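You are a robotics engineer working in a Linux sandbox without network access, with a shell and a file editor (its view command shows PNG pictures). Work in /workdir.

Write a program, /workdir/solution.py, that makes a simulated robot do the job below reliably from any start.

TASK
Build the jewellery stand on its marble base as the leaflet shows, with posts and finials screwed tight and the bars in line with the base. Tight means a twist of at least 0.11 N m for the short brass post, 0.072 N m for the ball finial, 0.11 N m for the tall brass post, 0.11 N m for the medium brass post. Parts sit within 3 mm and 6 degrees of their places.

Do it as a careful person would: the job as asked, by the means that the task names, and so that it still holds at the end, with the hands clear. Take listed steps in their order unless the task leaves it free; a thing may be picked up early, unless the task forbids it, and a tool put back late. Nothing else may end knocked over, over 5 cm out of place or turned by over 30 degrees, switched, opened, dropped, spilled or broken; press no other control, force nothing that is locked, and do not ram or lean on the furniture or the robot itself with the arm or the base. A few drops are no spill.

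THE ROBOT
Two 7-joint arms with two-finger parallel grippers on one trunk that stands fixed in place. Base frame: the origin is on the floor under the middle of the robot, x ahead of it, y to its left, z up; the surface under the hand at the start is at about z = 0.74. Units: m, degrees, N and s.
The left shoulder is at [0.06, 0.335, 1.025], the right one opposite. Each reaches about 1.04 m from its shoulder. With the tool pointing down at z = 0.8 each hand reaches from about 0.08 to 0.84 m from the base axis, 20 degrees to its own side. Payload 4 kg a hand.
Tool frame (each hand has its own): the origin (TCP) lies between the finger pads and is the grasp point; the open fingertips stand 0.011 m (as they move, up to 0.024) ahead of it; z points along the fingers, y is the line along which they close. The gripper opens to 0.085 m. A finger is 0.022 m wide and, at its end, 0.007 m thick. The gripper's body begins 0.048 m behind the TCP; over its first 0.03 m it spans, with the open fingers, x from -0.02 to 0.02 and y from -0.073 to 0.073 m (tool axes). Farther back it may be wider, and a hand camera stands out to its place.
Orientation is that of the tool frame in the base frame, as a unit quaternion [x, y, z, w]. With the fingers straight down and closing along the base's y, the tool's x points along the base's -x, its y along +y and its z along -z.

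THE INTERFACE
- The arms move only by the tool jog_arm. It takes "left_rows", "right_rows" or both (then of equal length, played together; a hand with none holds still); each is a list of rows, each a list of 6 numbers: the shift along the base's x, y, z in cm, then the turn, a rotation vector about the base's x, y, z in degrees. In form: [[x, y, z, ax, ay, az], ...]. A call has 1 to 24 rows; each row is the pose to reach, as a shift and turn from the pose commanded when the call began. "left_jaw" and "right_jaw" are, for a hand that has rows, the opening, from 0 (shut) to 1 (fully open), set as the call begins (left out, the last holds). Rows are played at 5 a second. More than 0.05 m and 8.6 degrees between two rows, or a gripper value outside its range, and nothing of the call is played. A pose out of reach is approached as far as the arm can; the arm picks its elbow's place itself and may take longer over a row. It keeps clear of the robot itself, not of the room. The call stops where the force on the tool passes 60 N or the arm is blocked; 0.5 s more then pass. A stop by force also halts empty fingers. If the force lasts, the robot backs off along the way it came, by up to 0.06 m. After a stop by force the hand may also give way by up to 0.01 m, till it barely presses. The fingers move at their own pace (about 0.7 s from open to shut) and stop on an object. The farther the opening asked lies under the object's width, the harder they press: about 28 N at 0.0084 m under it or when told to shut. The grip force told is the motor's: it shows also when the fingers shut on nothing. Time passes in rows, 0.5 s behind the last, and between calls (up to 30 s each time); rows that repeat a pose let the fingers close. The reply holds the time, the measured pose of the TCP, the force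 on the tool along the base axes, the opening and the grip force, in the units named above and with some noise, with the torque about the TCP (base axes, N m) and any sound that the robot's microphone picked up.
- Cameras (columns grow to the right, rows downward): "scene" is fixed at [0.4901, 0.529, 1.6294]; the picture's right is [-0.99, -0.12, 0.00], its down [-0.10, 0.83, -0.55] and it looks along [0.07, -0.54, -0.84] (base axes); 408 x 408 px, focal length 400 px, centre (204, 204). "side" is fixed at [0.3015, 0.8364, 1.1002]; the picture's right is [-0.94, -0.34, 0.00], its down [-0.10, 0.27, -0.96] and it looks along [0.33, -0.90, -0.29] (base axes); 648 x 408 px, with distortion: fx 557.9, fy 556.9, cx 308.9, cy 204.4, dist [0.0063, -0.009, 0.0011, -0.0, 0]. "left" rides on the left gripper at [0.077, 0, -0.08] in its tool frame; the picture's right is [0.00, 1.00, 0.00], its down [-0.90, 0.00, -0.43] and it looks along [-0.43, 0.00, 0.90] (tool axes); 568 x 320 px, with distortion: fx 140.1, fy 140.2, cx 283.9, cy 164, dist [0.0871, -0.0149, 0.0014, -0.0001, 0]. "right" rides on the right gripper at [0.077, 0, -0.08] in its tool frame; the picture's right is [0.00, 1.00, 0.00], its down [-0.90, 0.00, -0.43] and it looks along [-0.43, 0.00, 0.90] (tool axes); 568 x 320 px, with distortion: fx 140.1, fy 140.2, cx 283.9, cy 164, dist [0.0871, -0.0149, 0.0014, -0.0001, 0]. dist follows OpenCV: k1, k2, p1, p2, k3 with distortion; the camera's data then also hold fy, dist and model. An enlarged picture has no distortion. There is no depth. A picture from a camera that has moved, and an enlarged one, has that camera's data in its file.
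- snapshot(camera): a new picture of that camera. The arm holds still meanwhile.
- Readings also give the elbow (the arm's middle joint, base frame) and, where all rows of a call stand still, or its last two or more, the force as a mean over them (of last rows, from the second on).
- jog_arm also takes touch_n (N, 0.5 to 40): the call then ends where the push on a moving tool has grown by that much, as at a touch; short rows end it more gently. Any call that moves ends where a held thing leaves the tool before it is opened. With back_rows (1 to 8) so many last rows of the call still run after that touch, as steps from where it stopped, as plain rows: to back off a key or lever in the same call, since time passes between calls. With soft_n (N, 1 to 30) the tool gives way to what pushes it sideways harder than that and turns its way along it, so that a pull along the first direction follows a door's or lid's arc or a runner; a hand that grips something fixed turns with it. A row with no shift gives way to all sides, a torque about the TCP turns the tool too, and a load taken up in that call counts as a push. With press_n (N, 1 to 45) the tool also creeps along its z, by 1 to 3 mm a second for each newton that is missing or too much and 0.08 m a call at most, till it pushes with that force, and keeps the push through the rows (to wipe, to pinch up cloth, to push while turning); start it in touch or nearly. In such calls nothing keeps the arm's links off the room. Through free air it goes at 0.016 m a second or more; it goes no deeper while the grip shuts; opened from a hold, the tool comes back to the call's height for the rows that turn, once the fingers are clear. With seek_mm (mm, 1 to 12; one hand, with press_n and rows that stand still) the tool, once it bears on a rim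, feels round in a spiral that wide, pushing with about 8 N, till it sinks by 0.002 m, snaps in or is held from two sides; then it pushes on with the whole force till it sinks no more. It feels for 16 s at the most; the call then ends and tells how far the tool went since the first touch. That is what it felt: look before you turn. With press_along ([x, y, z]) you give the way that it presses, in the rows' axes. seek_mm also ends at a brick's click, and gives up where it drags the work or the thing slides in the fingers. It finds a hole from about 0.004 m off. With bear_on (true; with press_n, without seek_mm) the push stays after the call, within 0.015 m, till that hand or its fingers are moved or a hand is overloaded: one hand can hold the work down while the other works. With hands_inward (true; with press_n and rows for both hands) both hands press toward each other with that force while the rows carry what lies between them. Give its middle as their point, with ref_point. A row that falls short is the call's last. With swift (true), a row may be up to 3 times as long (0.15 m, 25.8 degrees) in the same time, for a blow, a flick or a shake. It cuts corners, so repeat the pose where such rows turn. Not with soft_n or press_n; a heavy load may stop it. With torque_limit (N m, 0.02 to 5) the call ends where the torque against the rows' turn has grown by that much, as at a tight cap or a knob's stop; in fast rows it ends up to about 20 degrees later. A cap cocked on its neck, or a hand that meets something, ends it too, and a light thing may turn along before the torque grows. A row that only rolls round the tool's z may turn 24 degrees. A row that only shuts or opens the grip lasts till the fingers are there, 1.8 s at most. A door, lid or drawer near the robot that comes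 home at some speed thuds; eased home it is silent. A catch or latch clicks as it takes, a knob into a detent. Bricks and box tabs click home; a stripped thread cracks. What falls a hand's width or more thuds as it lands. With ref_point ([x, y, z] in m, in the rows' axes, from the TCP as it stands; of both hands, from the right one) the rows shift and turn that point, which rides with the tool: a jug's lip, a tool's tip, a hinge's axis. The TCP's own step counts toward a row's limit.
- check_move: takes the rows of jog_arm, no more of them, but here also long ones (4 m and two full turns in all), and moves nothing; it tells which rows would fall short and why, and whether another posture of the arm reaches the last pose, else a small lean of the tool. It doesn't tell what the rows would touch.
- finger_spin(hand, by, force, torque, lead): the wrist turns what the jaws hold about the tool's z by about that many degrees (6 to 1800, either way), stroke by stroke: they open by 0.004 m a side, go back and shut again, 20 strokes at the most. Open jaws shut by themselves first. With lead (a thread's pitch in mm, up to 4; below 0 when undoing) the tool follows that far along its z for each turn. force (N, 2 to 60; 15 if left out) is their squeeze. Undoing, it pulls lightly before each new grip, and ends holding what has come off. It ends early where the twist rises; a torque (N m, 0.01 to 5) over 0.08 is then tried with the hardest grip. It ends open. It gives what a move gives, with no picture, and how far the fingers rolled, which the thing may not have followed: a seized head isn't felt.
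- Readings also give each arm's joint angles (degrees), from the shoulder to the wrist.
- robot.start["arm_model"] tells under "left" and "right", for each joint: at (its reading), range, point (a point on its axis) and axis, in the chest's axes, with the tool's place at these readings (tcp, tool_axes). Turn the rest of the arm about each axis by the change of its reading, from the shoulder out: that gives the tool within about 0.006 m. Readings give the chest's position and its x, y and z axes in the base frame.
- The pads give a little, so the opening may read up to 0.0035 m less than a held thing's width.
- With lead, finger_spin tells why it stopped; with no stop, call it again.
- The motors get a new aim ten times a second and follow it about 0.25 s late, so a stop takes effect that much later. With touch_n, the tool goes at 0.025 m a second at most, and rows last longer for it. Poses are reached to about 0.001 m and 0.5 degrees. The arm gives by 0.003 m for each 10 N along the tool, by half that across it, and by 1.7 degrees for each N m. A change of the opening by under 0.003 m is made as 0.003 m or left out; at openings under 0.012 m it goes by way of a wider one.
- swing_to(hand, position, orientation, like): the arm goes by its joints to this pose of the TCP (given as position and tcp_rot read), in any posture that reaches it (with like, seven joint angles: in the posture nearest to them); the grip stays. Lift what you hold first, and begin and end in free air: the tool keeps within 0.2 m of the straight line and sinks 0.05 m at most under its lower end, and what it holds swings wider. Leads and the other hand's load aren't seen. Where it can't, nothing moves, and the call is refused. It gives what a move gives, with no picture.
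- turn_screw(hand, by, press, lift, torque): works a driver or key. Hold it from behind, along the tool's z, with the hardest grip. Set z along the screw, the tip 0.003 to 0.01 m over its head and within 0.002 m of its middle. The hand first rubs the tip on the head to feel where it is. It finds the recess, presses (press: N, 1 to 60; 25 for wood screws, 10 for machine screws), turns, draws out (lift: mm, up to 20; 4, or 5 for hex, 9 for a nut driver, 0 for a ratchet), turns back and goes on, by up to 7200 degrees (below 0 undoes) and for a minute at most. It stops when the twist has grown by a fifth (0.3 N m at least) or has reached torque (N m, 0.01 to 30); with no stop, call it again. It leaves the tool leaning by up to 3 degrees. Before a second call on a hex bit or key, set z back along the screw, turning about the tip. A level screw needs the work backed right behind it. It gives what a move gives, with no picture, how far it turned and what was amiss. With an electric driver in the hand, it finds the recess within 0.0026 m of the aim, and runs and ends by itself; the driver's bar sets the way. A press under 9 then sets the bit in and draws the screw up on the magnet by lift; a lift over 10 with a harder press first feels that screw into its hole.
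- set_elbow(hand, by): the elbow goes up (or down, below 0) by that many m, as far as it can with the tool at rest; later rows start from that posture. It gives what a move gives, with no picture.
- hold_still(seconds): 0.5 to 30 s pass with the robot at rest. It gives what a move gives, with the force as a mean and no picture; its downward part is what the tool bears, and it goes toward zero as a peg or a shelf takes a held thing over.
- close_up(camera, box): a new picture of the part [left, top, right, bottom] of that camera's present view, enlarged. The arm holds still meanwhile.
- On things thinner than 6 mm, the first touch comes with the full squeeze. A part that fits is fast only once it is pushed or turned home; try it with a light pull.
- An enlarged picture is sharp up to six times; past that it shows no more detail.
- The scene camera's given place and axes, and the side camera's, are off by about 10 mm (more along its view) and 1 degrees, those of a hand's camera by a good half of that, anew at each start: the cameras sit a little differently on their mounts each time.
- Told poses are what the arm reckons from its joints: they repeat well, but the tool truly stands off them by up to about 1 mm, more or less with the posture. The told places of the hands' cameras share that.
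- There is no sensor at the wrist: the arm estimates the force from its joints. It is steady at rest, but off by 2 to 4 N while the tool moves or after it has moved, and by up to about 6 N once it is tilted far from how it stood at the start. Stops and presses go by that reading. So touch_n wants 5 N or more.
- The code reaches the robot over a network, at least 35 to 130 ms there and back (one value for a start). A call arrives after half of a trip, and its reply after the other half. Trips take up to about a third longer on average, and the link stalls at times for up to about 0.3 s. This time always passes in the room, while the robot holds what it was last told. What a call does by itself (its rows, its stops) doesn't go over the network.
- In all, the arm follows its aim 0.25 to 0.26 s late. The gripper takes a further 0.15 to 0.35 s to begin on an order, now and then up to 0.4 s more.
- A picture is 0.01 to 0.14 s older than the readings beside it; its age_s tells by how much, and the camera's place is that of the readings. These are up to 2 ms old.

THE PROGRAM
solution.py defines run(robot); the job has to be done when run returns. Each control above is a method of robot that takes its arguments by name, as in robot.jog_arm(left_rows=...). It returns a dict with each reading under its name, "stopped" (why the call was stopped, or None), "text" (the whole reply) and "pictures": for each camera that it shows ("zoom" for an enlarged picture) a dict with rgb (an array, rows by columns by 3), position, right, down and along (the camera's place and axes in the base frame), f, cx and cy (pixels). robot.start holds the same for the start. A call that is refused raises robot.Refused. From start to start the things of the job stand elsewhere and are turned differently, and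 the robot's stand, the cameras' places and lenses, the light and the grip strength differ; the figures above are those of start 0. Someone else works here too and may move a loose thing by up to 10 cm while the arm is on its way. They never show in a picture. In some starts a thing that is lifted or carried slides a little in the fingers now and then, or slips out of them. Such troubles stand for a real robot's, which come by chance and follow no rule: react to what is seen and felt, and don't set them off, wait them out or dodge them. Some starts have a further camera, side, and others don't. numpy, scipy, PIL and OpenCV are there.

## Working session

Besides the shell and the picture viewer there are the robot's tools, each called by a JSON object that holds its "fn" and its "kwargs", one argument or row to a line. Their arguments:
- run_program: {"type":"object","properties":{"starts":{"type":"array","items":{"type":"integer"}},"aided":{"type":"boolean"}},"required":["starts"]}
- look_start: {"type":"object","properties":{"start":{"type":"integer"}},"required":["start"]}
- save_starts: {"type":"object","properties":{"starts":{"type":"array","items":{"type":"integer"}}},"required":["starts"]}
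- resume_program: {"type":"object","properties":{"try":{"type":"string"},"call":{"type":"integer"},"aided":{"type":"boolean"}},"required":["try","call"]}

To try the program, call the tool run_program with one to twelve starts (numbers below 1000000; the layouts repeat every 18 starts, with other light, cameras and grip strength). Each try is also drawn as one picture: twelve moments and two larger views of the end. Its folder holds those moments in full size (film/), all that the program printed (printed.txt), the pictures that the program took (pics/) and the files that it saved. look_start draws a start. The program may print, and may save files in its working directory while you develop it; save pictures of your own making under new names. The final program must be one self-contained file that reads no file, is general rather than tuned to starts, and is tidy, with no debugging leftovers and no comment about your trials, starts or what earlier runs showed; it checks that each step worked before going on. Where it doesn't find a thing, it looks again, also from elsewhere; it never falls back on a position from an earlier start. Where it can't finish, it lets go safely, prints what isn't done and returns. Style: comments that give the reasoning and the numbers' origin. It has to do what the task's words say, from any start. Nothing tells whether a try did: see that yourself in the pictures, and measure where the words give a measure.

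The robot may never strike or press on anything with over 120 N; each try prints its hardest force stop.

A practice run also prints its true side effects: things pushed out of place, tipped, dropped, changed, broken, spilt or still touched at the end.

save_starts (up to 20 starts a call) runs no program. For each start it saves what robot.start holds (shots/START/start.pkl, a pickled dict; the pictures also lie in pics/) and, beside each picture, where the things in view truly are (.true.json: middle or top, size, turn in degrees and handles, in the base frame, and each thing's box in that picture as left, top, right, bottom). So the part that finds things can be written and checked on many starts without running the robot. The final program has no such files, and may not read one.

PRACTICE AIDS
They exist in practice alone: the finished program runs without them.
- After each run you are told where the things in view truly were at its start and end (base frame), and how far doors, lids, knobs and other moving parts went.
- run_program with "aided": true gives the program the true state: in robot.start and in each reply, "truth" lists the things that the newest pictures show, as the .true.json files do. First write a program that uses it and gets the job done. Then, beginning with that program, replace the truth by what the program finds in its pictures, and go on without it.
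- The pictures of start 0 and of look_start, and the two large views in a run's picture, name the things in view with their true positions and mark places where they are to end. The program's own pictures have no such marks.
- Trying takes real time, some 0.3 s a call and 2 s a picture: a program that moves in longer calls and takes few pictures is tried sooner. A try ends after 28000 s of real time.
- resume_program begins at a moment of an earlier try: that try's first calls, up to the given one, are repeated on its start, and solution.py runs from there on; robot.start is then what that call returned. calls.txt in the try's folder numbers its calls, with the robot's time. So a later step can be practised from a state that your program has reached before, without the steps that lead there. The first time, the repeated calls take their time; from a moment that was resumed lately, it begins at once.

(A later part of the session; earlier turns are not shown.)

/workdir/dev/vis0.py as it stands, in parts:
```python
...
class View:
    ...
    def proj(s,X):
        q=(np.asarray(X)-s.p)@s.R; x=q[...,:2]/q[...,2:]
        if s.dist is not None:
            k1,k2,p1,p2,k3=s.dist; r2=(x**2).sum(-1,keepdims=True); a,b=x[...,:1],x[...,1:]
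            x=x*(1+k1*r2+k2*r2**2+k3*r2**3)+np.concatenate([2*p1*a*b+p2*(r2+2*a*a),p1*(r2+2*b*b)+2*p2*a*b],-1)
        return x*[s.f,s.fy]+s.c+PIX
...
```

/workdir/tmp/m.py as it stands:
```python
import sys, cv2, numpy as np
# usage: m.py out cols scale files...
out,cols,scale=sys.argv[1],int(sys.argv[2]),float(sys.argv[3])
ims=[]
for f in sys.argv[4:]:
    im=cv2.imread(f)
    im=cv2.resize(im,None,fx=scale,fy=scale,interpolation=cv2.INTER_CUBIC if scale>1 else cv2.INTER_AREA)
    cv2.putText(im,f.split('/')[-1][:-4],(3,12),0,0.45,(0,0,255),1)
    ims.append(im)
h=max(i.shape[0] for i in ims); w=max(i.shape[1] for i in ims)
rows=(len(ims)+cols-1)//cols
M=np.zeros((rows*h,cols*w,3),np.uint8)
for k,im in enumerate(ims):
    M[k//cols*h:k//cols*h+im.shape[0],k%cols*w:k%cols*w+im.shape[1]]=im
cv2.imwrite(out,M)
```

{"fn": "run_program", "kwargs": {
  "starts": [0],
  "aided": true
}}

```text
start 0: the program ran to its end; ended at 60 s after 82 calls; force stops 0; side effects: none; picture: runs/005_start0/film.png
truly, at the start (base frame, m): brass collar middle [0.537, 0.35, 0.75], turned -90.0 degrees; walnut bar middle [0.508, -0.27, 0.761], turned -90.0 degrees; brass collar middle [0.537, 0.29, 0.75], turned -90.0 degrees; walnut bar middle [0.555, -0.27, 0.761], turned -90.0 degrees; brass collar middle [0.537, 0.23, 0.75], turned -90.0 degrees; walnut bar middle [0.602, -0.27, 0.761], turned -90.0 degrees; ring cone middle [0.654, -0.33, 0.773], turned -90.0 degrees; ring cone middle [0.654, -0.21, 0.773], turned -90.0 degrees; ring cone middle [0.67, -0.28, 0.773], turned -68.0 degrees; trinket pot middle [0.725, -0.315, 0.758], turned -90.0 degrees; trinket pot lid middle [0.725, -0.225, 0.758], turned -90.0 degrees; short brass post middle [0.702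, 0.29, 0.785], turned -90.0 degrees; ball finial middle [0.617, 0.35, 0.757], turned -90.0 degrees; tall brass post middle [0.702, 0.23, 0.82], turned -90.0 degrees; ball finial middle [0.617, 0.29, 0.757], turned -90.0 degrees; medium brass post middle [0.702, 0.35, 0.803], turned -90.0 degrees
truly, at the end (base frame, m): brass collar middle [0.537, 0.35, 0.75], turned -90.0 degrees; walnut bar middle [0.508, -0.27, 0.761], turned -90.0 degrees; brass collar middle [0.537, 0.29, 0.75], turned -90.0 degrees; walnut bar middle [0.555, -0.27, 0.761], turned -90.0 degrees; brass collar middle [0.537, 0.23, 0.75], turned -90.0 degrees; walnut bar middle [0.602, -0.27, 0.761], turned -90.0 degrees; ring cone middle [0.654, -0.33, 0.773], turned -90.0 degrees; ring cone middle [0.654, -0.21, 0.773], turned -90.0 degrees; ring cone middle [0.67, -0.28, 0.773], turned -68.0 degrees; trinket pot middle [0.725, -0.315, 0.758], turned -90.0 degrees; trinket pot lid middle [0.725, -0.225, 0.758], turned -90.0 degrees; short brass post middle [0.702, 0.29, 0.785], turned -90.0 degrees; ball finial middle [0.617, 0.35, 0.757], turned -90.0 degrees; tall brass post middle [0.702, 0.23, 0.82], turned -90.0 degrees; ball finial middle [0.617, 0.29, 0.757], turned -90.0 degrees; medium brass post middle [0.702, 0.35, 0.803], turned -90.0 degrees
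2904 0.95  ] rot [0.1 0.  0. ] w 0.0852 ff 0.1 F [0.1 1.  1.2] M [0.02, 0.1, 0.06] j7 166.5 stop None
dx -0.05 t 26.7 p [0.5211 0.2901 0.9499] rot [0.1 0.  0. ] w 0.0852 ff 0.1 F [0.5 1.1 0.6] M [0.02, 0.13, 0.08] j7 166.5 stop None
dx -0.05 t 27.4 p [0.5212 0.2901 0.95  ] rot [0.1 0.  0. ] w 0.0852 ff 0.0 F [0.5 1.1 0.7] M [0.02, 0.12, 0.07] j7 166.5 stop None
dx -0.1 t 28.2 p [0.52   0.2901 0.9496] rot [0.1 0.  0. ] w 0.0852 ff 0.0 F [0.1 1.4 0.1] M [-0.09, 0.13, 0.13] j7 166.5 stop None
dx 0.02 t 29.0 p [0.5201 0.2901 0.9497] rot [0.1 0.  0. ] w 0.0852 ff 0.0 F [0.  1.3 0. ] M [-0.08, 0.14, 0.13] j7 166.5 stop None
dx 0.02 t 29.7 p [0.5201 0.2901 0.9497] rot [0.1 0.  0. ] w 0.0852 ff 0.0 F [0.  1.4 0. ] M [-0.09, 0.13, 0.12] j7 166.5 stop None
dx 0.02 t 30.5 p [0.5201 0.2901 0.9497] rot [0.1 0.  0. ] w 0.0852 ff 0.1 F [0.1 1.4 0.1] M [-0.09, 0.14, 0.13] j7 166.5 stop None
dy 0.1 t 31.2 p [0.5201 0.291  0.9498] rot [0.1 0.1 0. ] w 0.0852 ff 0.0 F [0.3 1.3 0.3] M [-0.21, 0.12, 0.01] j7 166.6 stop None
dy 0.05 t 32.0 p [0.5201 0.2909 0.9499] rot [0.1 0.  0. ] w 0.0852 ff 0.1 F [0.2 1.4 0.3] M [-0.22, 0.11, 0.02] j7 166.6 stop None
dy 0.05 t 32.8 p [0.5198 0.292  0.9498] rot [0.1 0.1 0. ] w 0.0852 ff 0.1 F [-0.9  1.7  0.7] M [-0.21, -0.09, 0.01] j7 166.7 stop None
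dy -0.05 t 33.5 p [0.5199 0.2919 0.95  ] rot [0.1 0.  0. ] w 0.0852 ff 0.0 F [-0.9  1.7  0.7] M [-0.22, -0.09, 0.01] j7 166.7 stop None
dy -0.05 t 34.3 p [0.5202 0.2909 0.9501] rot [0.1 0.  0. ] w 0.0852 ff 0.0 F [-1.4  1.6  1.2] M [-0.17, -0.06, 0.05] j7 166.6 stop None
dy -0.1 t 35.0 p [0.5203 0.29   0.9499] rot [0.1 0.  0. ] w 0.0852 ff 0.1 F [-1.   0.6  1.3] M [-0.08, -0.05, 0.14] j7 166.5 stop None
dy 0.02 t 35.8 p [0.5203 0.29   0.9498] rot [0.1 0.1 0. ] w 0.0852 ff 0.0 F [-1.   0.6  1.2] M [-0.08, -0.06, 0.15] j7 166.5 stop None
dy 0.02 t 36.6 p [0.5203 0.2901 0.9499] rot [0.1 0.  0. ] w 0.0852 ff 0.1 F [-1.   0.6  1.2] M [-0.09, -0.06, 0.14] j7 166.5 stop None
dy 0.02 t 37.3 p [0.5203 0.2901 0.9499] rot [0.1 0.  0. ] w 0.0852 ff 0.0 F [-1.1  0.6  1.3] M [-0.09, -0.07, 0.14] j7 166.5 stop None
 t 39.9 p [0.5604 0.2905 0.8309] rot [ -0.2 -45.2  -0.1] w 0.0852 ff 0.0 F [ 1.1  1.7 -1.8] M [-0.24, 0.07, -0.27] j7 145.7 stop None
 t 48.2 p [0.501  0.0104 0.8005] rot [  0.  -45.2   0. ] w 0.0852 ff 0.0 F [ 0.7  1.5 -1.4] M [-0.26, 0.13, -0.12] j7 46.3 stop None
 t 58.8 p [ 0.5997 -0.2695  0.8297] rot [ -0.1 -45.   -0.1] w 0.0852 ff 0.1 F [ 1.7  1.1 -1.3] M [-0.09, -0.03, -0.21] j7 50.3 stop None
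```

```bash
cd /workdir; head -n 27 runs/005_start0/printed.txt; F=$(ls runs/005_start0/pics/*_zoom.png); python3 tmp/m.py tmp/a.png 2 1.2 $(echo "$F" | head -4);  python3 tmp/m.py tmp/b.png 3 0.9 $(echo "$F" | tail -n +6)
```

```text
 t 3.7 p [0.4197 0.3303 0.9501] rot [ 0.   0.2 16. ] w 0.0852 ff 0.1 F [ 0.8  0.9 -1.1] M [-0.09, 0.16, 0.01] j7 160.7 stop None
 t 4.9 p [0.4199 0.3299 0.9505] rot [ 0.   0.2 15.9] w 0.0852 ff 0.1 F [ 0.8  1.  -1.1] M [-0.1, 0.18, 0.0] j7 160.6 stop None
   cam [0.346  0.3088 1.0305] [ 0.4117  0.1172 -0.9038] [-0.2736  0.9618 -0.    ]
 t 6.0 p [0.4199 0.3299 0.9504] rot [ 0.   0.2 15.9] w 0.0852 ff 0.1 F [ 0.7  1.  -1.1] M [-0.1, 0.18, 0.01] j7 160.6 stop None
   cam [0.346  0.3088 1.0305] [ 0.4116  0.1171 -0.9038] [-0.2737  0.9618 -0.    ]
 t 7.1 p [0.4199 0.3299 0.9505] rot [ 0.   0.2 15.9] w 0.0852 ff 0.1 F [ 0.7  1.  -1.1] M [-0.1, 0.17, 0.0] j7 160.6 stop None
   cam [0.346  0.3088 1.0305] [ 0.4116  0.1171 -0.9038] [-0.2737  0.9618 -0.    ]
 t 8.2 p [0.4199 0.3299 0.9504] rot [ 0.   0.2 15.9] w 0.0852 ff 0.1 F [ 0.6  1.  -1.1] M [-0.09, 0.15, 0.0] j7 160.6 stop None
   cam [0.346  0.3088 1.0305] [ 0.4116  0.1171 -0.9038] [-0.2736  0.9618 -0.    ]
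 t 9.3 p [0.4199 0.3299 0.9504] rot [ 0.   0.2 15.9] w 0.0852 ff 0.1 F [ 0.7  0.9 -1.1] M [-0.08, 0.16, 0.01] j7 160.6 stop None
   cam [0.346  0.3088 1.0305] [ 0.4116  0.1171 -0.9038] [-0.2736  0.9618 -0.    ]
 t 10.5 p [0.4199 0.3299 0.9504] rot [ 0.   0.2 15.9] w 0.0852 ff 0.0 F [ 0.7  1.  -1.1] M [-0.09, 0.15, 0.01] j7 160.6 stop None
   cam [0.346  0.3088 1.0305] [ 0.4116  0.1171 -0.9038] [-0.2736  0.9618 -0.    ]
 t 11.3 p [0.4202 0.3299 0.9497] rot [ 0.  -0.5 15.9] w 0.0852 ff 0.1 F [ 0.2  1.2 -0.6] M [-0.27, -0.07, -0.18] j7 160.5 stop None
 t 12.1 p [0.4201 0.3299 0.9497] rot [-0.1 -0.3 15.9] w 0.0852 ff 0.2 F [ 0.3  1.2 -0.7] M [-0.27, -0.06, -0.18] j7 160.5 stop None
 t 15.1 p [0.4203 0.3297 0.9499] rot [-1.000e-01  1.000e-01  1.061e+02] w 0.0852 ff 0.1 F [0.6 2.6 0.4] M [-0.32, 0.19, 0.14] j7 75.1 stop None
 t 15.9 p [0.4202 0.3301 0.9498] rot [-1.000e-01  1.000e-01  1.061e+02] w 0.0852 ff 0.0 F [0.6 2.7 0.3] M [-0.33, 0.2, 0.15] j7 75.2 stop None
 t 17.4 p [0.4202 0.3301 0.9499] rot [-1.000e-01  1.000e-01  1.061e+02] w 0.0504 ff 0.1 F [0.6 2.7 0.4] M [-0.34, 0.18, 0.15] j7 75.2 stop None
 t 18.9 p [0.4202 0.3301 0.9499] rot [-1.000e-01  1.000e-01  1.061e+02] w 0.0304 ff 0.1 F [0.5 2.6 0.4] M [-0.32, 0.18, 0.15] j7 75.2 stop None
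 t 20.1 p [0.4202 0.3301 0.9499] rot [-1.000e-01  1.000e-01  1.061e+02] w 0.0164 ff 0.0 F [0.6 2.8 0.5] M [-0.35, 0.18, 0.15] j7 75.2 stop None
 t 23.6 p [0.5204 0.2896 0.9497] rot [ 0.1  0.1 -0.2] w 0.0852 ff 0.0 F [-0.8  1.4  0.7] M [-0.11, 0.11, 0.03] j7 166.6 stop None
dx 0.1 t 24.4 p [0.5212 0.2901 0.95  ] rot [0.1 0.  0. ] w 0.0852 ff 0.1 F [-0.1  1.6  1.2] M [0.0, 0.05, 0.02] j7 166.5 stop None
dx 0.05 t 25.2 p [0.5211 0.2901 0.9498] rot [0.1 0.1 0. ] w 0.0852 ff 0.0 F [0.  1.6 1.1] M [0.0, 0.06, 0.02] j7 166.5 stop None
dx 0.05 t 25.9 p [0.5225 0.2904 0.95  ] rot [0.1 0.  0. ] w 0.0852 ff 0.1 F [0.1 1.  1.2] M [0.02, 0.1, 0.06] j7 166.5 stop None
dx -0.05 t 26.7 p [0.5211 0.2901 0.9499] rot [0.1 0.  0. ] w 0.0852 ff 0.1 F [0.5 1.1 0.6] M [0.02, 0.13, 0.08] j7 166.5 stop None
dx -0.05 t 27.4 p [0.5212 0.2901 0.95  ] rot [0.1 0.  0. ] w 0.0852 ff 0.0 F [0.5 1.1 0.7] M [0.02, 0.12, 0.07] j7 166.5 stop None
dx -0.1 t 28.2 p [0.52   0.2901 0.9496] rot [0.1 0.  0. ] w 0.0852 ff 0.0 F [0.1 1.4 0.1] M [-0.09, 0.13, 0.13] j7 166.5 stop None
```

View /workdir/tmp/a.png

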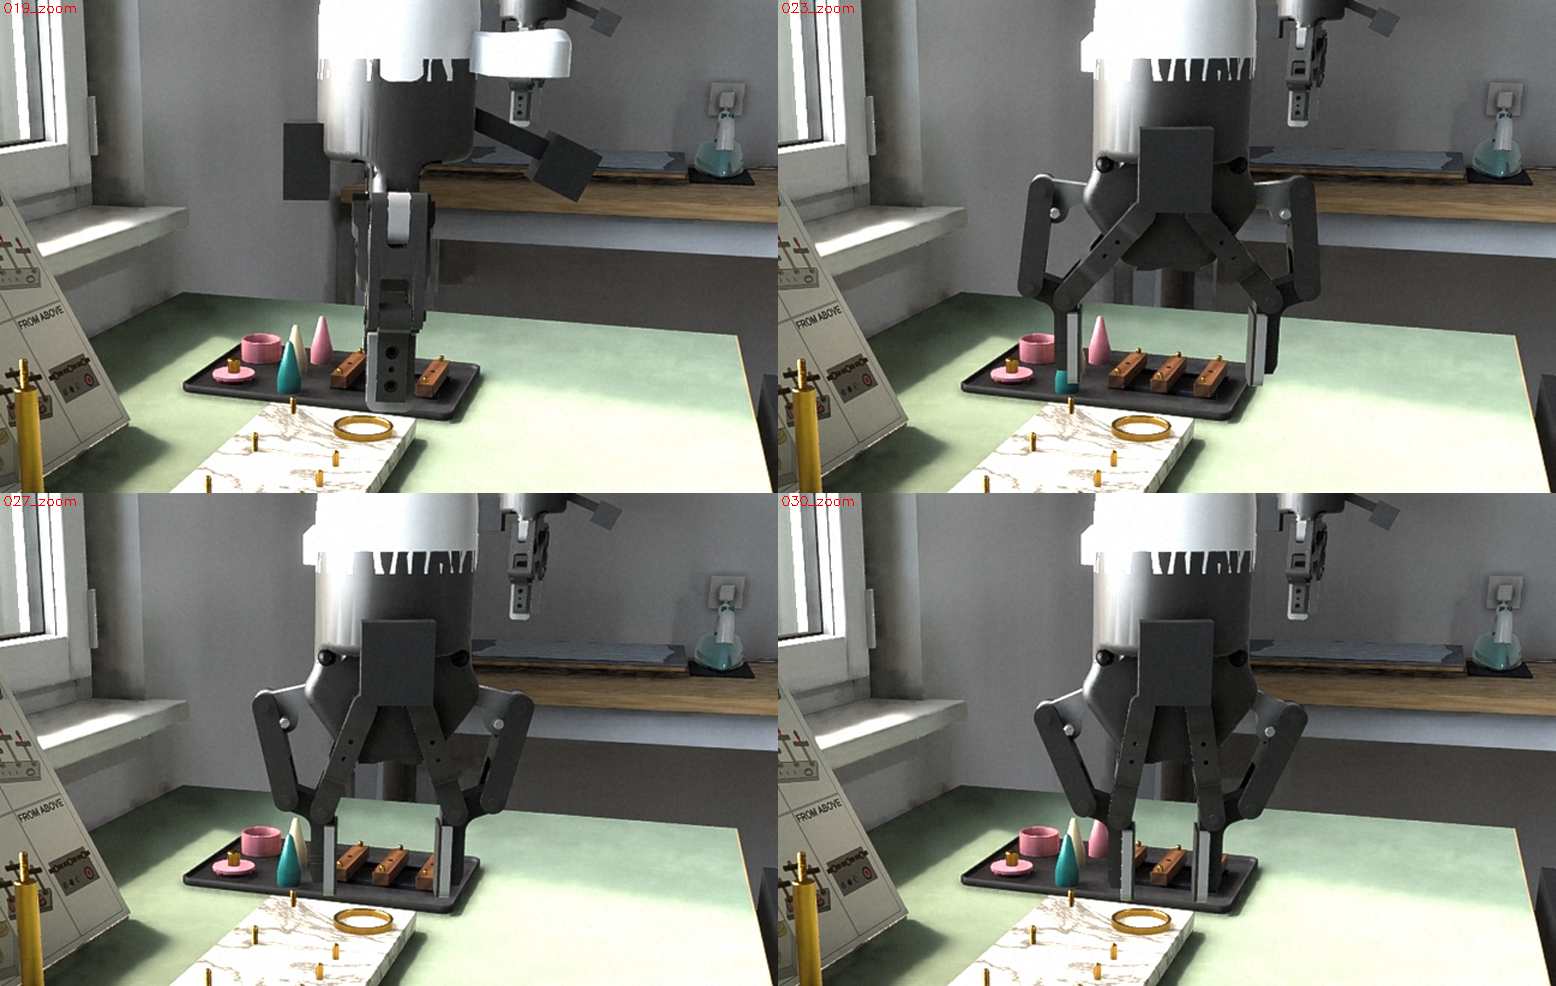

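View /workdir/tmp/b.png

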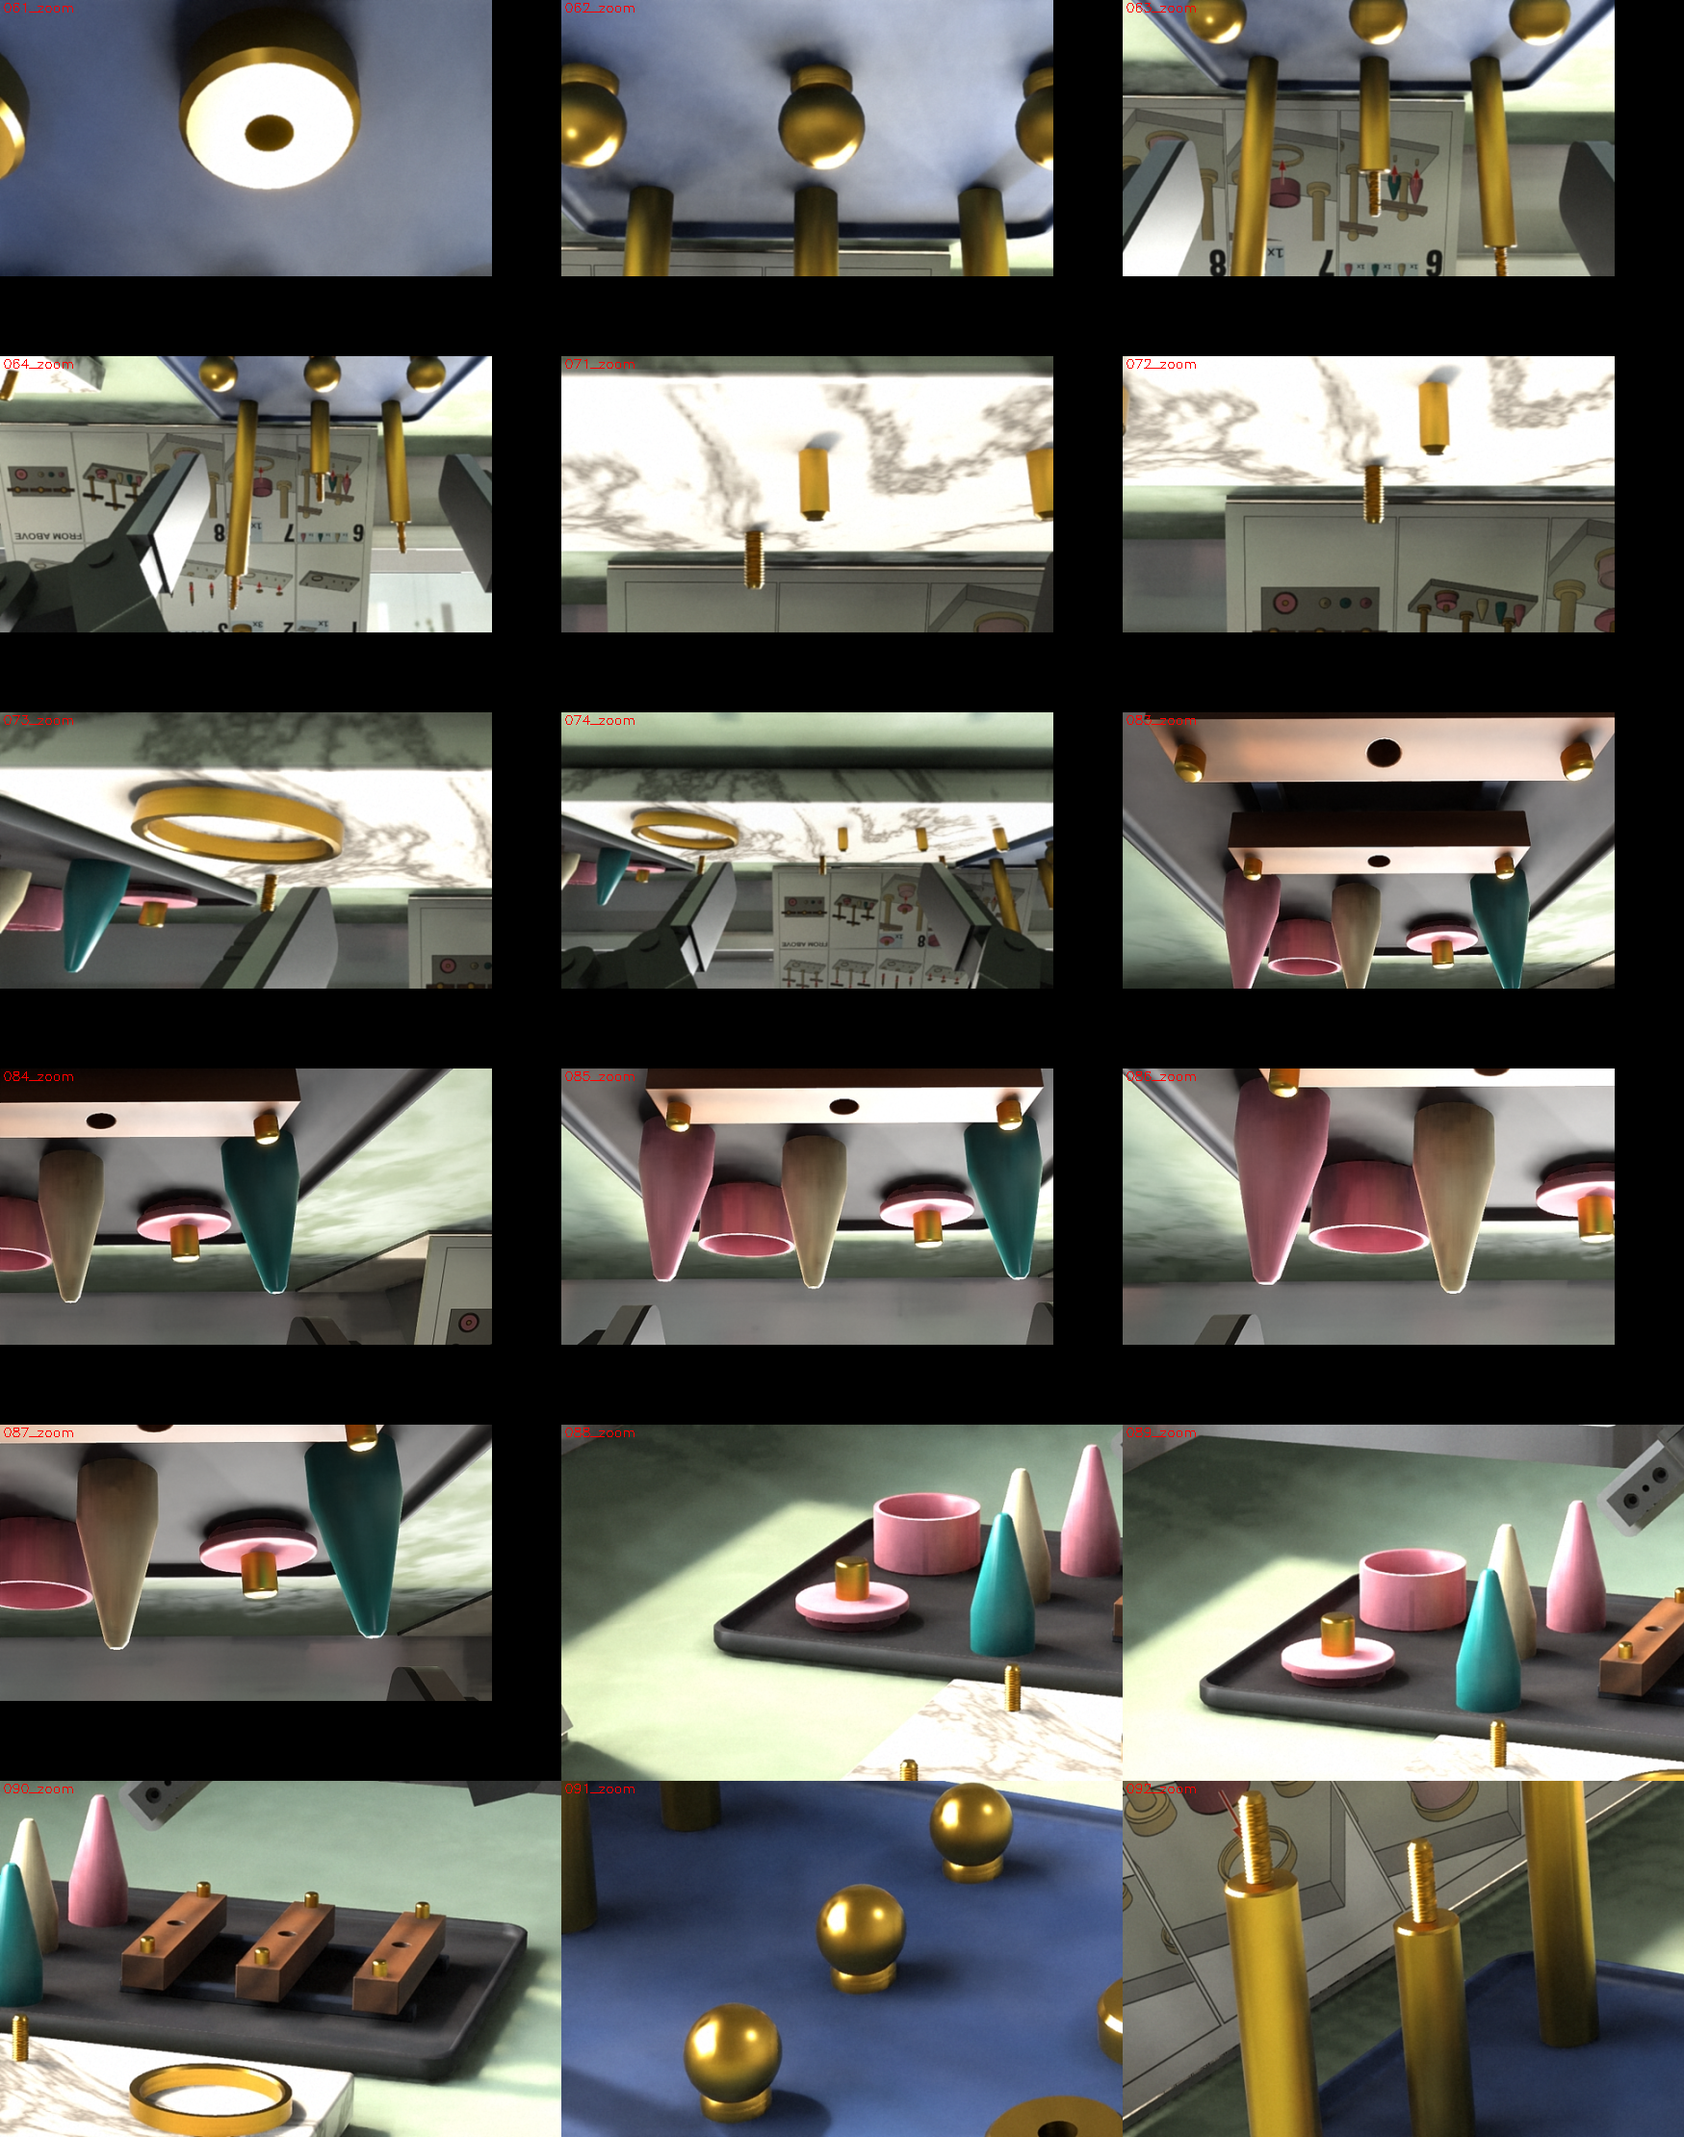

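```bash
cd /workdir; cat > tmp/c4.py <<'EOF'
import sys; sys.path.insert(0,'dev')
from vis0 import *
LOG=pickle.load(open('runs/005_start0/log.pkl','rb'))
for i,e in enumerate(LOG): print(i,e['side'],e['pic']['f'],end=' | ')
off=np.load('tmp/offL0.npy')
def lathe(*prof,n=32):
    a=np.arange(n)*2*np.pi/n
    return np.vstack([np.c_[r*np.cos(a),r*np.sin(a),np.full(n,z)] for r,z in prof])/1000
def box(x,y,z0,z1): return np.array([[a,b,c] for a in(-x,x) for b in (-y,y) for c in (z0,z1)])/1000
def outline(v,pieces,R,t,step=3):
    W=[p@R.T+t for p in pieces]; U=[v.proj(w).astype(np.float32) for w in W]
    H=[cv2.convexHull(u,returnPoints=False)[:,0] for u in U]
    P=[];N=[]
    for k,(w,u,h) in enumerate(zip(W,U,H)):
        c=u[h].mean(0)
        for a,b in zip(h,np.roll(h,-1)):
            d=u[b]-u[a]; L=np.hypot(*d)
            if L<1e-3: continue
            n=np.array([d[1],-d[0]])/L; n*=np.sign(n@(u[a]-c))
            m=max(1,int(L/step))
            for s in (np.arange(m)+.5)/m:
                X=w[a]+s*(w[b]-w[a]); q=v.proj(X)+n*0.7
                if all(j==k or cv2.pointPolygonTest(U[j][H[j]],(float(q[0]),float(q[1])),False)<0 for j in range(len(W))):
                    P.append((X-t)@R);N.append(n)
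    return np.array(P),np.array(N)
def fit(v,pieces,t,R=np.eye(3),free=(0,1),S=(20,10,5,3,3)):
    t=np.array(t,float); im=cv2.GaussianBlur(v.rgb.astype(np.float32),(0,0),0.8); im=np.log(im+15); im=np.dstack([im-im.mean(2,keepdims=True),0.3*im.mean(2)])
    for s in S:
        P,N=outline(v,pieces,R,t); uv=v.proj(P@R.T+t); k=np.arange(-s,s+.1,.5)
        q=(uv[:,None]+N[:,None]*k[None,:,None]).astype(np.float32)
        c=cv2.remap(im,q[...,0],q[...,1],cv2.INTER_LINEAR,borderMode=cv2.BORDER_REPLICATE)
        g=np.linalg.norm(c[:,2:]-c[:,:-2],axis=2); d=k[1:-1][g.argmax(1)]; tgt=uv+N*d[:,None]
        def f(x):
            tt=t.copy(); tt[list(free)]=x
            return ((v.proj(P@R.T+tt)-tgt)*N).sum(1)
        t[list(free)]=least_squares(f,t[list(free)],loss='cauchy',f_scale=max(1,s/4),x_scale=0.001).x
    return t
def show(v,pieces,t,R=np.eye(3),size=440):
    P,N=outline(v,pieces,R,t,step=5); uv=v.proj(P@R.T+t)
    lo,hi=uv.min(0),uv.max(0); c=(lo+hi)/2; k=size/((hi-lo).max()*1.2)
    M=np.array([[k,0,size/2-k*c[0]],[0,k,size/2-k*c[1]]])
    im=cv2.warpAffine(v.rgb,M,(size,size),flags=cv2.INTER_CUBIC)
    for p in uv: cv2.circle(im,tuple(np.round(M@np.r_[p,1]).astype(int)),1,(0,255,0) ,-1)
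    return im[:,:,::-1]
ball=[(11*np.sin(a),13-11*np.cos(a)) for a in np.linspace(0.5,np.pi,14)]
def post(h): return [lathe((8,0),(8,h-1),(7,h)),lathe((3,h),(3,h+20),(2,h+21))]
S=dict(collar=[lathe((15,0),(15,8.5),(13.5,10))],finial=[lathe((7.5,0),(7.5,5)),lathe(*ball)],short=post(60),tall=post(130),
 stud=[lathe((3,0),(3,16),(2,17))],peg=[lathe((3,0),(3,13),(2,14))],ring=[lathe((28.5,0),(28.5,7))],
 cone=[lathe((13,0),(13,18),(3.5,55),(2,56))],pot=[lathe((23.5,0),(23.5,26))],lid=[lathe((19,0),(19,6)),lathe((23.5,6),(23.5,10)),lathe((7,10),(7,25),(6,26))],
 bar=[box(9,49,0,14),lathe((3,14),(3,19),(2,20))+[0,0.043,0],lathe((3,14),(3,19),(2,20))-[0,0.043,0]])
if __name__=='__main__':
  out=[]
  for i,name,t in ((17,'collar',[.537,.29,.745]),(18,'finial',[.617,.29,.745]),(19,'short',[.702,.29,.745]),(20,'tall',[.702,.23,.745]),
    (22,'peg',[.533,.023,.7605]),(22,'stud',[.613,.011,.7605]),(24,'ring',[.533,-.07,.7605])):
    v=View(LOG[i]['pic'],off); t2=fit(v,S[name],t); print(name,t2); out.append(show(v,S[name],t2))
  for i,name,t in ((33,'cone',[.654,-.21,.745]),(33,'lid',[.725,-.225,.745]),(33,'pot',[.725,-.315,.745]),(34,'bar',[.555,-.27,.751]),(31,'lid',[.725,-.225,.745])):
    v=View(LOG[i]['pic']); t2=fit(v,S[name],t,free=(1,2) if i==31 else (0,2),S=(40,30,20,10,5,3)); print(name,t2); out.append(show(v,S[name],t2))
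  cv2.imwrite('tmp/a.png',np.vstack([np.hstack(out[k:k+4]) for k in (0,4,8)]))
EOF
python3 tmp/c4.py
```

```text
0 left 140.1 | 1 left 140.1 | 2 left 140.1 | 3 left 140.1 | 4 left 140.1 | 5 left 140.1 | 6 side 892.8 | 7 left 140.1 | 8 side 892.8 | 9 left 140.1 | 10 side 892.8 | 11 left 140.1 | 12 side 892.8 | 13 left 140.1 | 14 side 892.8 | 15 left 140.1 | 16 left 140.1 | 17 left 712.0 | 18 left 840.7 | 19 left 566.8 | 20 left 363.8 | 21 left 140.1 | 22 left 843.1 | 23 left 848.8 | 24 left 564.6 | 25 left 287.7 | 26 right 140.1 | 27 right 428.9 | 28 right 564.0 | 29 right 563.5 | 30 right 704.7 | 31 right 704.7 | 32 side 3348.3 | 33 side 3348.3 | 34 side 3348.3 | 35 side 3351.0 | 36 side 3351.0 | collar [0.5361 0.291  0.745 ]
finial [0.6187 0.2907 0.745 ]
short [0.7089 0.2908 0.745 ]
tall [0.7147 0.2272 0.745 ]
peg [0.5369 0.0216 0.7605]
stud [0.6173 0.0091 0.7605]
ring [ 0.5361 -0.0716  0.7605]
cone [ 0.6508 -0.21    0.7499]
lid [ 0.7204 -0.225   0.7509]
pot [ 0.7205 -0.315   0.7511]
bar [ 0.5528 -0.27    0.7567]
lid [ 0.725  -0.2217  0.7444]
```

View /workdir/tmp/a.png

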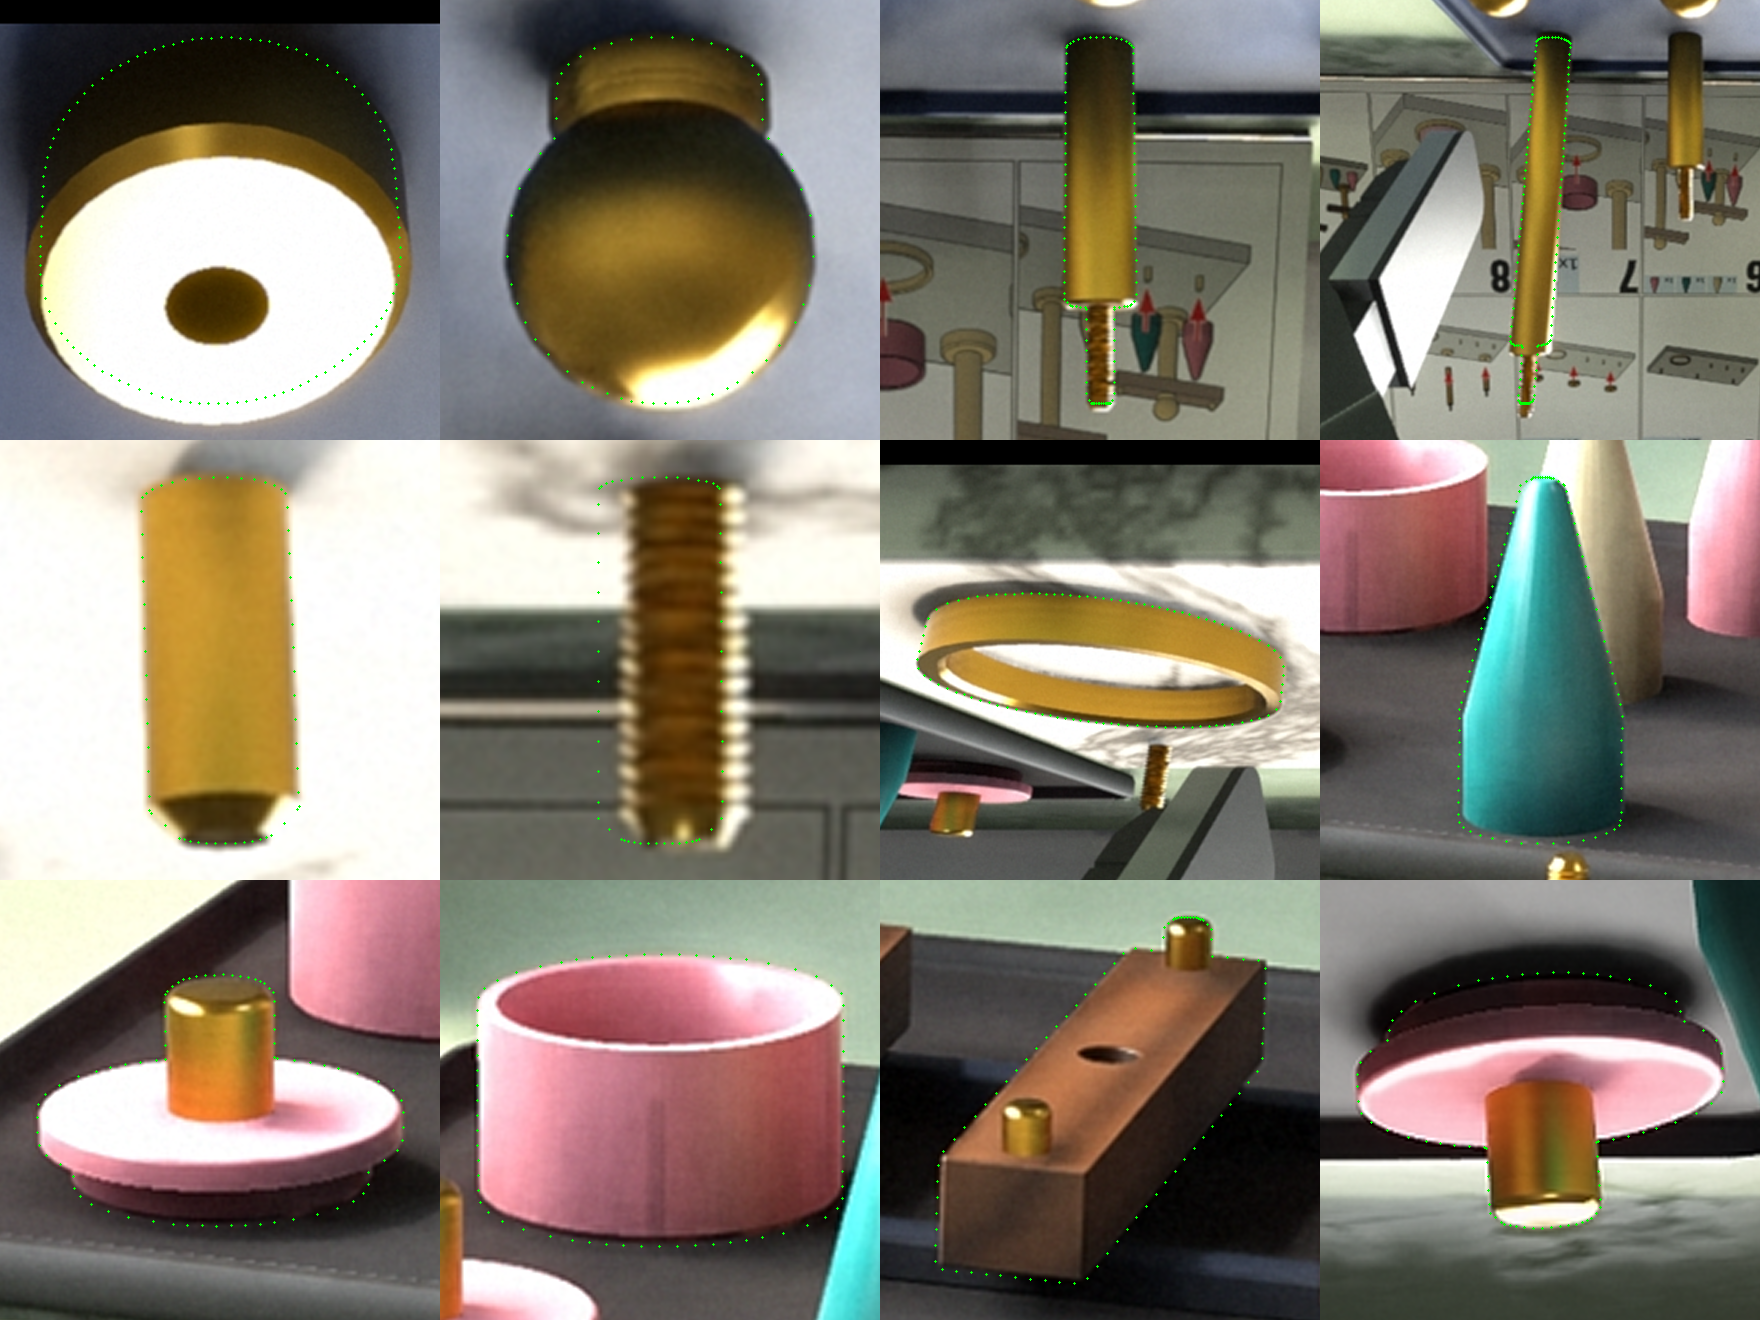

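```bash
cd /workdir; cat > tmp/c5.py <<'EOF'
import sys; sys.path.insert(0,'dev'); sys.path.insert(0,'tmp')
from c4 import *
print()
LOG=pickle.load(open('runs/004_start0/log.pkl','rb'))
S['collar']=[lathe((16,0),(16,8.5),(14.5,10))]; S['finial']=[lathe((8,0),(8,5)),lathe(*ball)]
items=[('stud',[.613,-.1]),('stud',[.613,.01]),('stud',[.613,.12]),('peg',[.533,.023]),('peg',[.533,.07]),('peg',[.533,.117]),('ring',[.533,-.071])]
for name,t in items:
    t=np.r_[t,.7607]; res=[]
    for i in (1,2,4,5,6,7,8,9,10,11,12,14):
        v=View(LOG[i]['pic'],off); uv=v.proj(t)
        if not(30<uv[0]<538 and 25<uv[1]<295): continue
        res.append(fit(v,S[name],t,S=(4,3,2,2,2))[:2]*1000)
    res=np.array(res); print(name,np.median(res,0),res.std(0),len(res))
for i,name,t in ((22,'collar',[.537,.29,.745]),(23,'finial',[.617,.29,.745]),(24,'short',[.702,.29,.745]),(20,'collar',[.537,.29,.745]),(20,'finial',[.617,.29,.745]),(20,'short',[.702,.29,.745])):
    v=View(LOG[i]['pic'],off); print(name,fit(v,S[name],t,S=(8,5,3,2,2)))
EOF
python3 tmp/c5.py
```

```text
0 left 140.1 | 1 left 140.1 | 2 left 140.1 | 3 left 140.1 | 4 left 140.1 | 5 left 140.1 | 6 side 892.8 | 7 left 140.1 | 8 side 892.8 | 9 left 140.1 | 10 side 892.8 | 11 left 140.1 | 12 side 892.8 | 13 left 140.1 | 14 side 892.8 | 15 left 140.1 | 16 left 140.1 | 17 left 712.0 | 18 left 840.7 | 19 left 566.8 | 20 left 363.8 | 21 left 140.1 | 22 left 843.1 | 23 left 848.8 | 24 left 564.6 | 25 left 287.7 | 26 right 140.1 | 27 right 428.9 | 28 right 564.0 | 29 right 563.5 | 30 right 704.7 | 31 right 704.7 | 32 side 3348.3 | 33 side 3348.3 | 34 side 3348.3 | 35 side 3351.0 | 36 side 3351.0 | 
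stud [613.0541 -96.8816] [1.4021 2.514 ] 9
stud [612.5935  10.7641] [0.6096 0.4377] 11
stud [613.0524 117.4482] [1.9503 1.7497] 10
peg [535.071   21.9512] [0.6249 0.2656] 5
peg [534.6078  69.4414] [1.7574 1.87  ] 5
peg [535.0449 116.2173] [0.2685 0.684 ] 4
ring [533.8301 -69.5161] [0.7507 0.5578] 4
collar [0.5373 0.291  0.745 ]
finial [0.6181 0.291  0.745 ]
short [0.706  0.2911 0.745 ]
collar [0.5365 0.2915 0.745 ]
finial [0.6183 0.2915 0.745 ]
short [0.7054 0.2915 0.745 ]
```

```bash
cd /workdir; cat > tmp/c6.py <<'EOF'
import sys; sys.path.insert(0,'dev'); sys.path.insert(0,'tmp')
from c4 import *
print()
def brass(rgb):
    c=cv2.GaussianBlur(rgb.astype(np.float32),(0,0),0.7); r,g,b=c[...,0],c[...,1],c[...,2]
    return np.clip(((np.minimum(r,g*1.25)-b)/(r+12)-0.2)/0.3,0,1)
def edges(v,pieces,t,R,im,s):
    P,N=outline(v,pieces,R,t); uv=v.proj(P@R.T+t); k=np.arange(-s-3,s+3.1,.5)
    q=(uv[:,None]+N[:,None]*k[None,:,None]).astype(np.float32)
    c=cv2.remap(im,q[...,0],q[...,1],cv2.INTER_LINEAR,borderMode=cv2.BORDER_REPLICATE)
    w=np.r_[np.arange(1,7),0,-np.arange(6,0,-1)]/21
    g=np.array([np.correlate(x,w,'valid') for x in c]); d=k[6:-6][g.argmax(1)]; ok=g.max(1)>0.4
    return P[ok],N[ok],(uv+N*d[:,None])[ok]
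def fit2(v,pieces,t,R=np.eye(3),free=(0,1),S=(20,10,5,3,3)):
    t=np.array(t,float); im=brass(v.rgb)
    for s in S:
        P,N,tgt=edges(v,pieces,t,R,im,s)
        def f(x):
            tt=t.copy(); tt[list(free)]=x
            return ((v.proj(P@R.T+tt)-tgt)*N).sum(1)
        t[list(free)]=least_squares(f,t[list(free)],loss='cauchy',f_scale=max(1,s/4),x_scale=0.001).x
    return t,(P@R.T,N,tgt)
LOG=pickle.load(open('runs/004_start0/log.pkl','rb'))
L2=pickle.load(open('runs/005_start0/log.pkl','rb'))
S['collar']=[lathe((16,0),(16,8.5),(14.5,10))]; S['finial']=[lathe((8,0),(8,5)),lathe(*ball)]; S['medium']=post(95)
items=[('stud',[.613,-.097]),('stud',[.613,.01]),('stud',[.613,.118]),('peg',[.535,.022]),('peg',[.535,.07]),('peg',[.535,.117]),('ring',[.534,-.070])]
OBS=[]
for k,(name,t) in enumerate(items):
    t=np.r_[t,.7607]; res=[]
    for i in (1,2,4,5,6,7,8,9,10,11,12,14):
        v=View(LOG[i]['pic'],off); uv=v.proj(t)
        if not(30<uv[0]<538 and 25<uv[1]<295): continue
        tt,ob=fit2(v,S[name],t,S=(8,5,3,2,2)); res.append(tt[:2]*1000); OBS.append((v,k,ob))
    res=np.array(res); print(name,np.median(res,0),res.std(0),len(res))
for e,name,t in ((LOG[22],'collar',[.537,.29,.745]),(LOG[23],'finial',[.617,.29,.745]),(LOG[24],'short',[.702,.29,.745]),(LOG[20],'collar',[.537,.29,.745]),(LOG[20],'collar',[.537,.23,.745]),(LOG[20],'collar',[.537,.35,.745]),(LOG[20],'finial',[.617,.29,.745]),(LOG[20],'short',[.702,.29,.745]),(LOG[20],'medium',[.702,.35,.745]),(L2[18],'finial',[.617,.29,.745]),(L2[19],'short',[.702,.29,.745]),(L2[20],'tall',[.702,.23,.745])):
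    v=View(e['pic'],off); tt,ob=fit2(v,S[name],t,S=(12,8,5,3,2,2)); print(name,(tt-t)*1000,(fit2(v,S[name],t,free=(0,1,2),S=(12,8,5,3,2,2))[0]-t)*1000); OBS.append((v,np.array(t),ob))
for nk in (0,3):
  def f(x):
    out=[]
    for v,k,(P,N,tgt) in OBS:
        v.set(x[:6]); f0,c0=v.f,v.c.copy(); z=f0/140
        if nk: v.f=v.fy=f0*(1+x[21]); v.c=c0+x[22:24]*1000*z
        t=k if isinstance(k,np.ndarray) else np.r_[x[7+2*k:9+2*k],x[6]]
        out.append(((v.proj(P+t)-tgt)*N).sum(1)/z/np.sqrt(len(P)/30)); v.f=v.fy=f0; v.c=c0
    return np.concatenate(out)
  x0=np.r_[off,.76,np.ravel([t for _,t in items]),np.zeros(nk)]
  s=least_squares(f,x0,loss='soft_l1',f_scale=.3,x_scale=.001); print(s.cost,s.x[:3]*1000,np.degrees(s.x[3:6]),s.x[6:]*1000)
EOF
python3 tmp/c6.py
```

```text
0 left 140.1 | 1 left 140.1 | 2 left 140.1 | 3 left 140.1 | 4 left 140.1 | 5 left 140.1 | 6 side 892.8 | 7 left 140.1 | 8 side 892.8 | 9 left 140.1 | 10 side 892.8 | 11 left 140.1 | 12 side 892.8 | 13 left 140.1 | 14 side 892.8 | 15 left 140.1 | 16 left 140.1 | 17 left 712.0 | 18 left 840.7 | 19 left 566.8 | 20 left 363.8 | 21 left 140.1 | 22 left 843.1 | 23 left 848.8 | 24 left 564.6 | 25 left 287.7 | 26 right 140.1 | 27 right 428.9 | 28 right 564.0 | 29 right 563.5 | 30 right 704.7 | 31 right 704.7 | 32 side 3348.3 | 33 side 3348.3 | 34 side 3348.3 | 35 side 3351.0 | 36 side 3351.0 | 
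stud [612.6745 -96.0456] [0.3537 0.4548] 9
stud [612.6738  10.6219] [0.548  0.1824] 11
stud [612.8068 117.2209] [0.7816 0.6554] 10
peg [534.6615  21.9693] [0.5205 0.4078] 6
peg [534.729   68.9862] [0.285  0.3927] 6
peg [534.5517 116.0491] [0.4958 0.6572] 5
ring [533.9689 -69.5378] [0.4259 0.5357] 4
collar [0.3486 0.99   0.    ] [ 0.4022  1.0087 -0.3318]
finial [1.4771 0.2819 0.    ] [  9.8563   1.4806 -12.5329]
short [-0.3108  0.6049  0.    ] [ 23.8959   1.1694 -13.2766]
collar [-0.2629  1.7652  0.    ] [-0.0944  1.7937 -5.2713]
collar [-0.2066  2.1864  0.    ] [ 0.3332  0.0751 -9.9657]
collar [-0.1679  2.0211  0.    ] [  0.1261   4.2231 -10.6984]
finial [1.5641 1.1397 0.    ] [ 10.0093   2.28   -32.0496]
short [3.8511 1.6921 0.    ] [-5.1651  1.537  12.8236]
medium [-2.9187 -0.0327  0.    ] [ 23.1834  10.2618 -33.1021]
finial [2.1699 0.6492 0.    ] [ 4.1201  0.5817 -1.027 ]
short [7.5385 0.6015 0.    ] [6.9222 0.5861 0.2307]
tall [ 9.4306 -2.049   0.    ] [ 5.4014 -1.0954  1.6425]
152.6100335329904 [-4.2528  6.1468 -1.3451] [0.3426 0.4228 0.0167] [760.0395 612.461  -96.9648 612.5327  10.6105 612.7607 118.3525 534.4105  21.7452 534.454   69.1542 534.4222 116.4692 533.7476 -69.7252]
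148.31432319540335 [-4.1553  6.6559 -2.4997] [-0.0513  0.813  -0.0283] [759.636  612.9169 -96.7832 612.6459  10.4918 612.5204 118.389  534.6701  21.6132 534.5572  69.0205 534.3331 116.4252 534.0978 -69.8      6.5259   1.09     1.4271]
```

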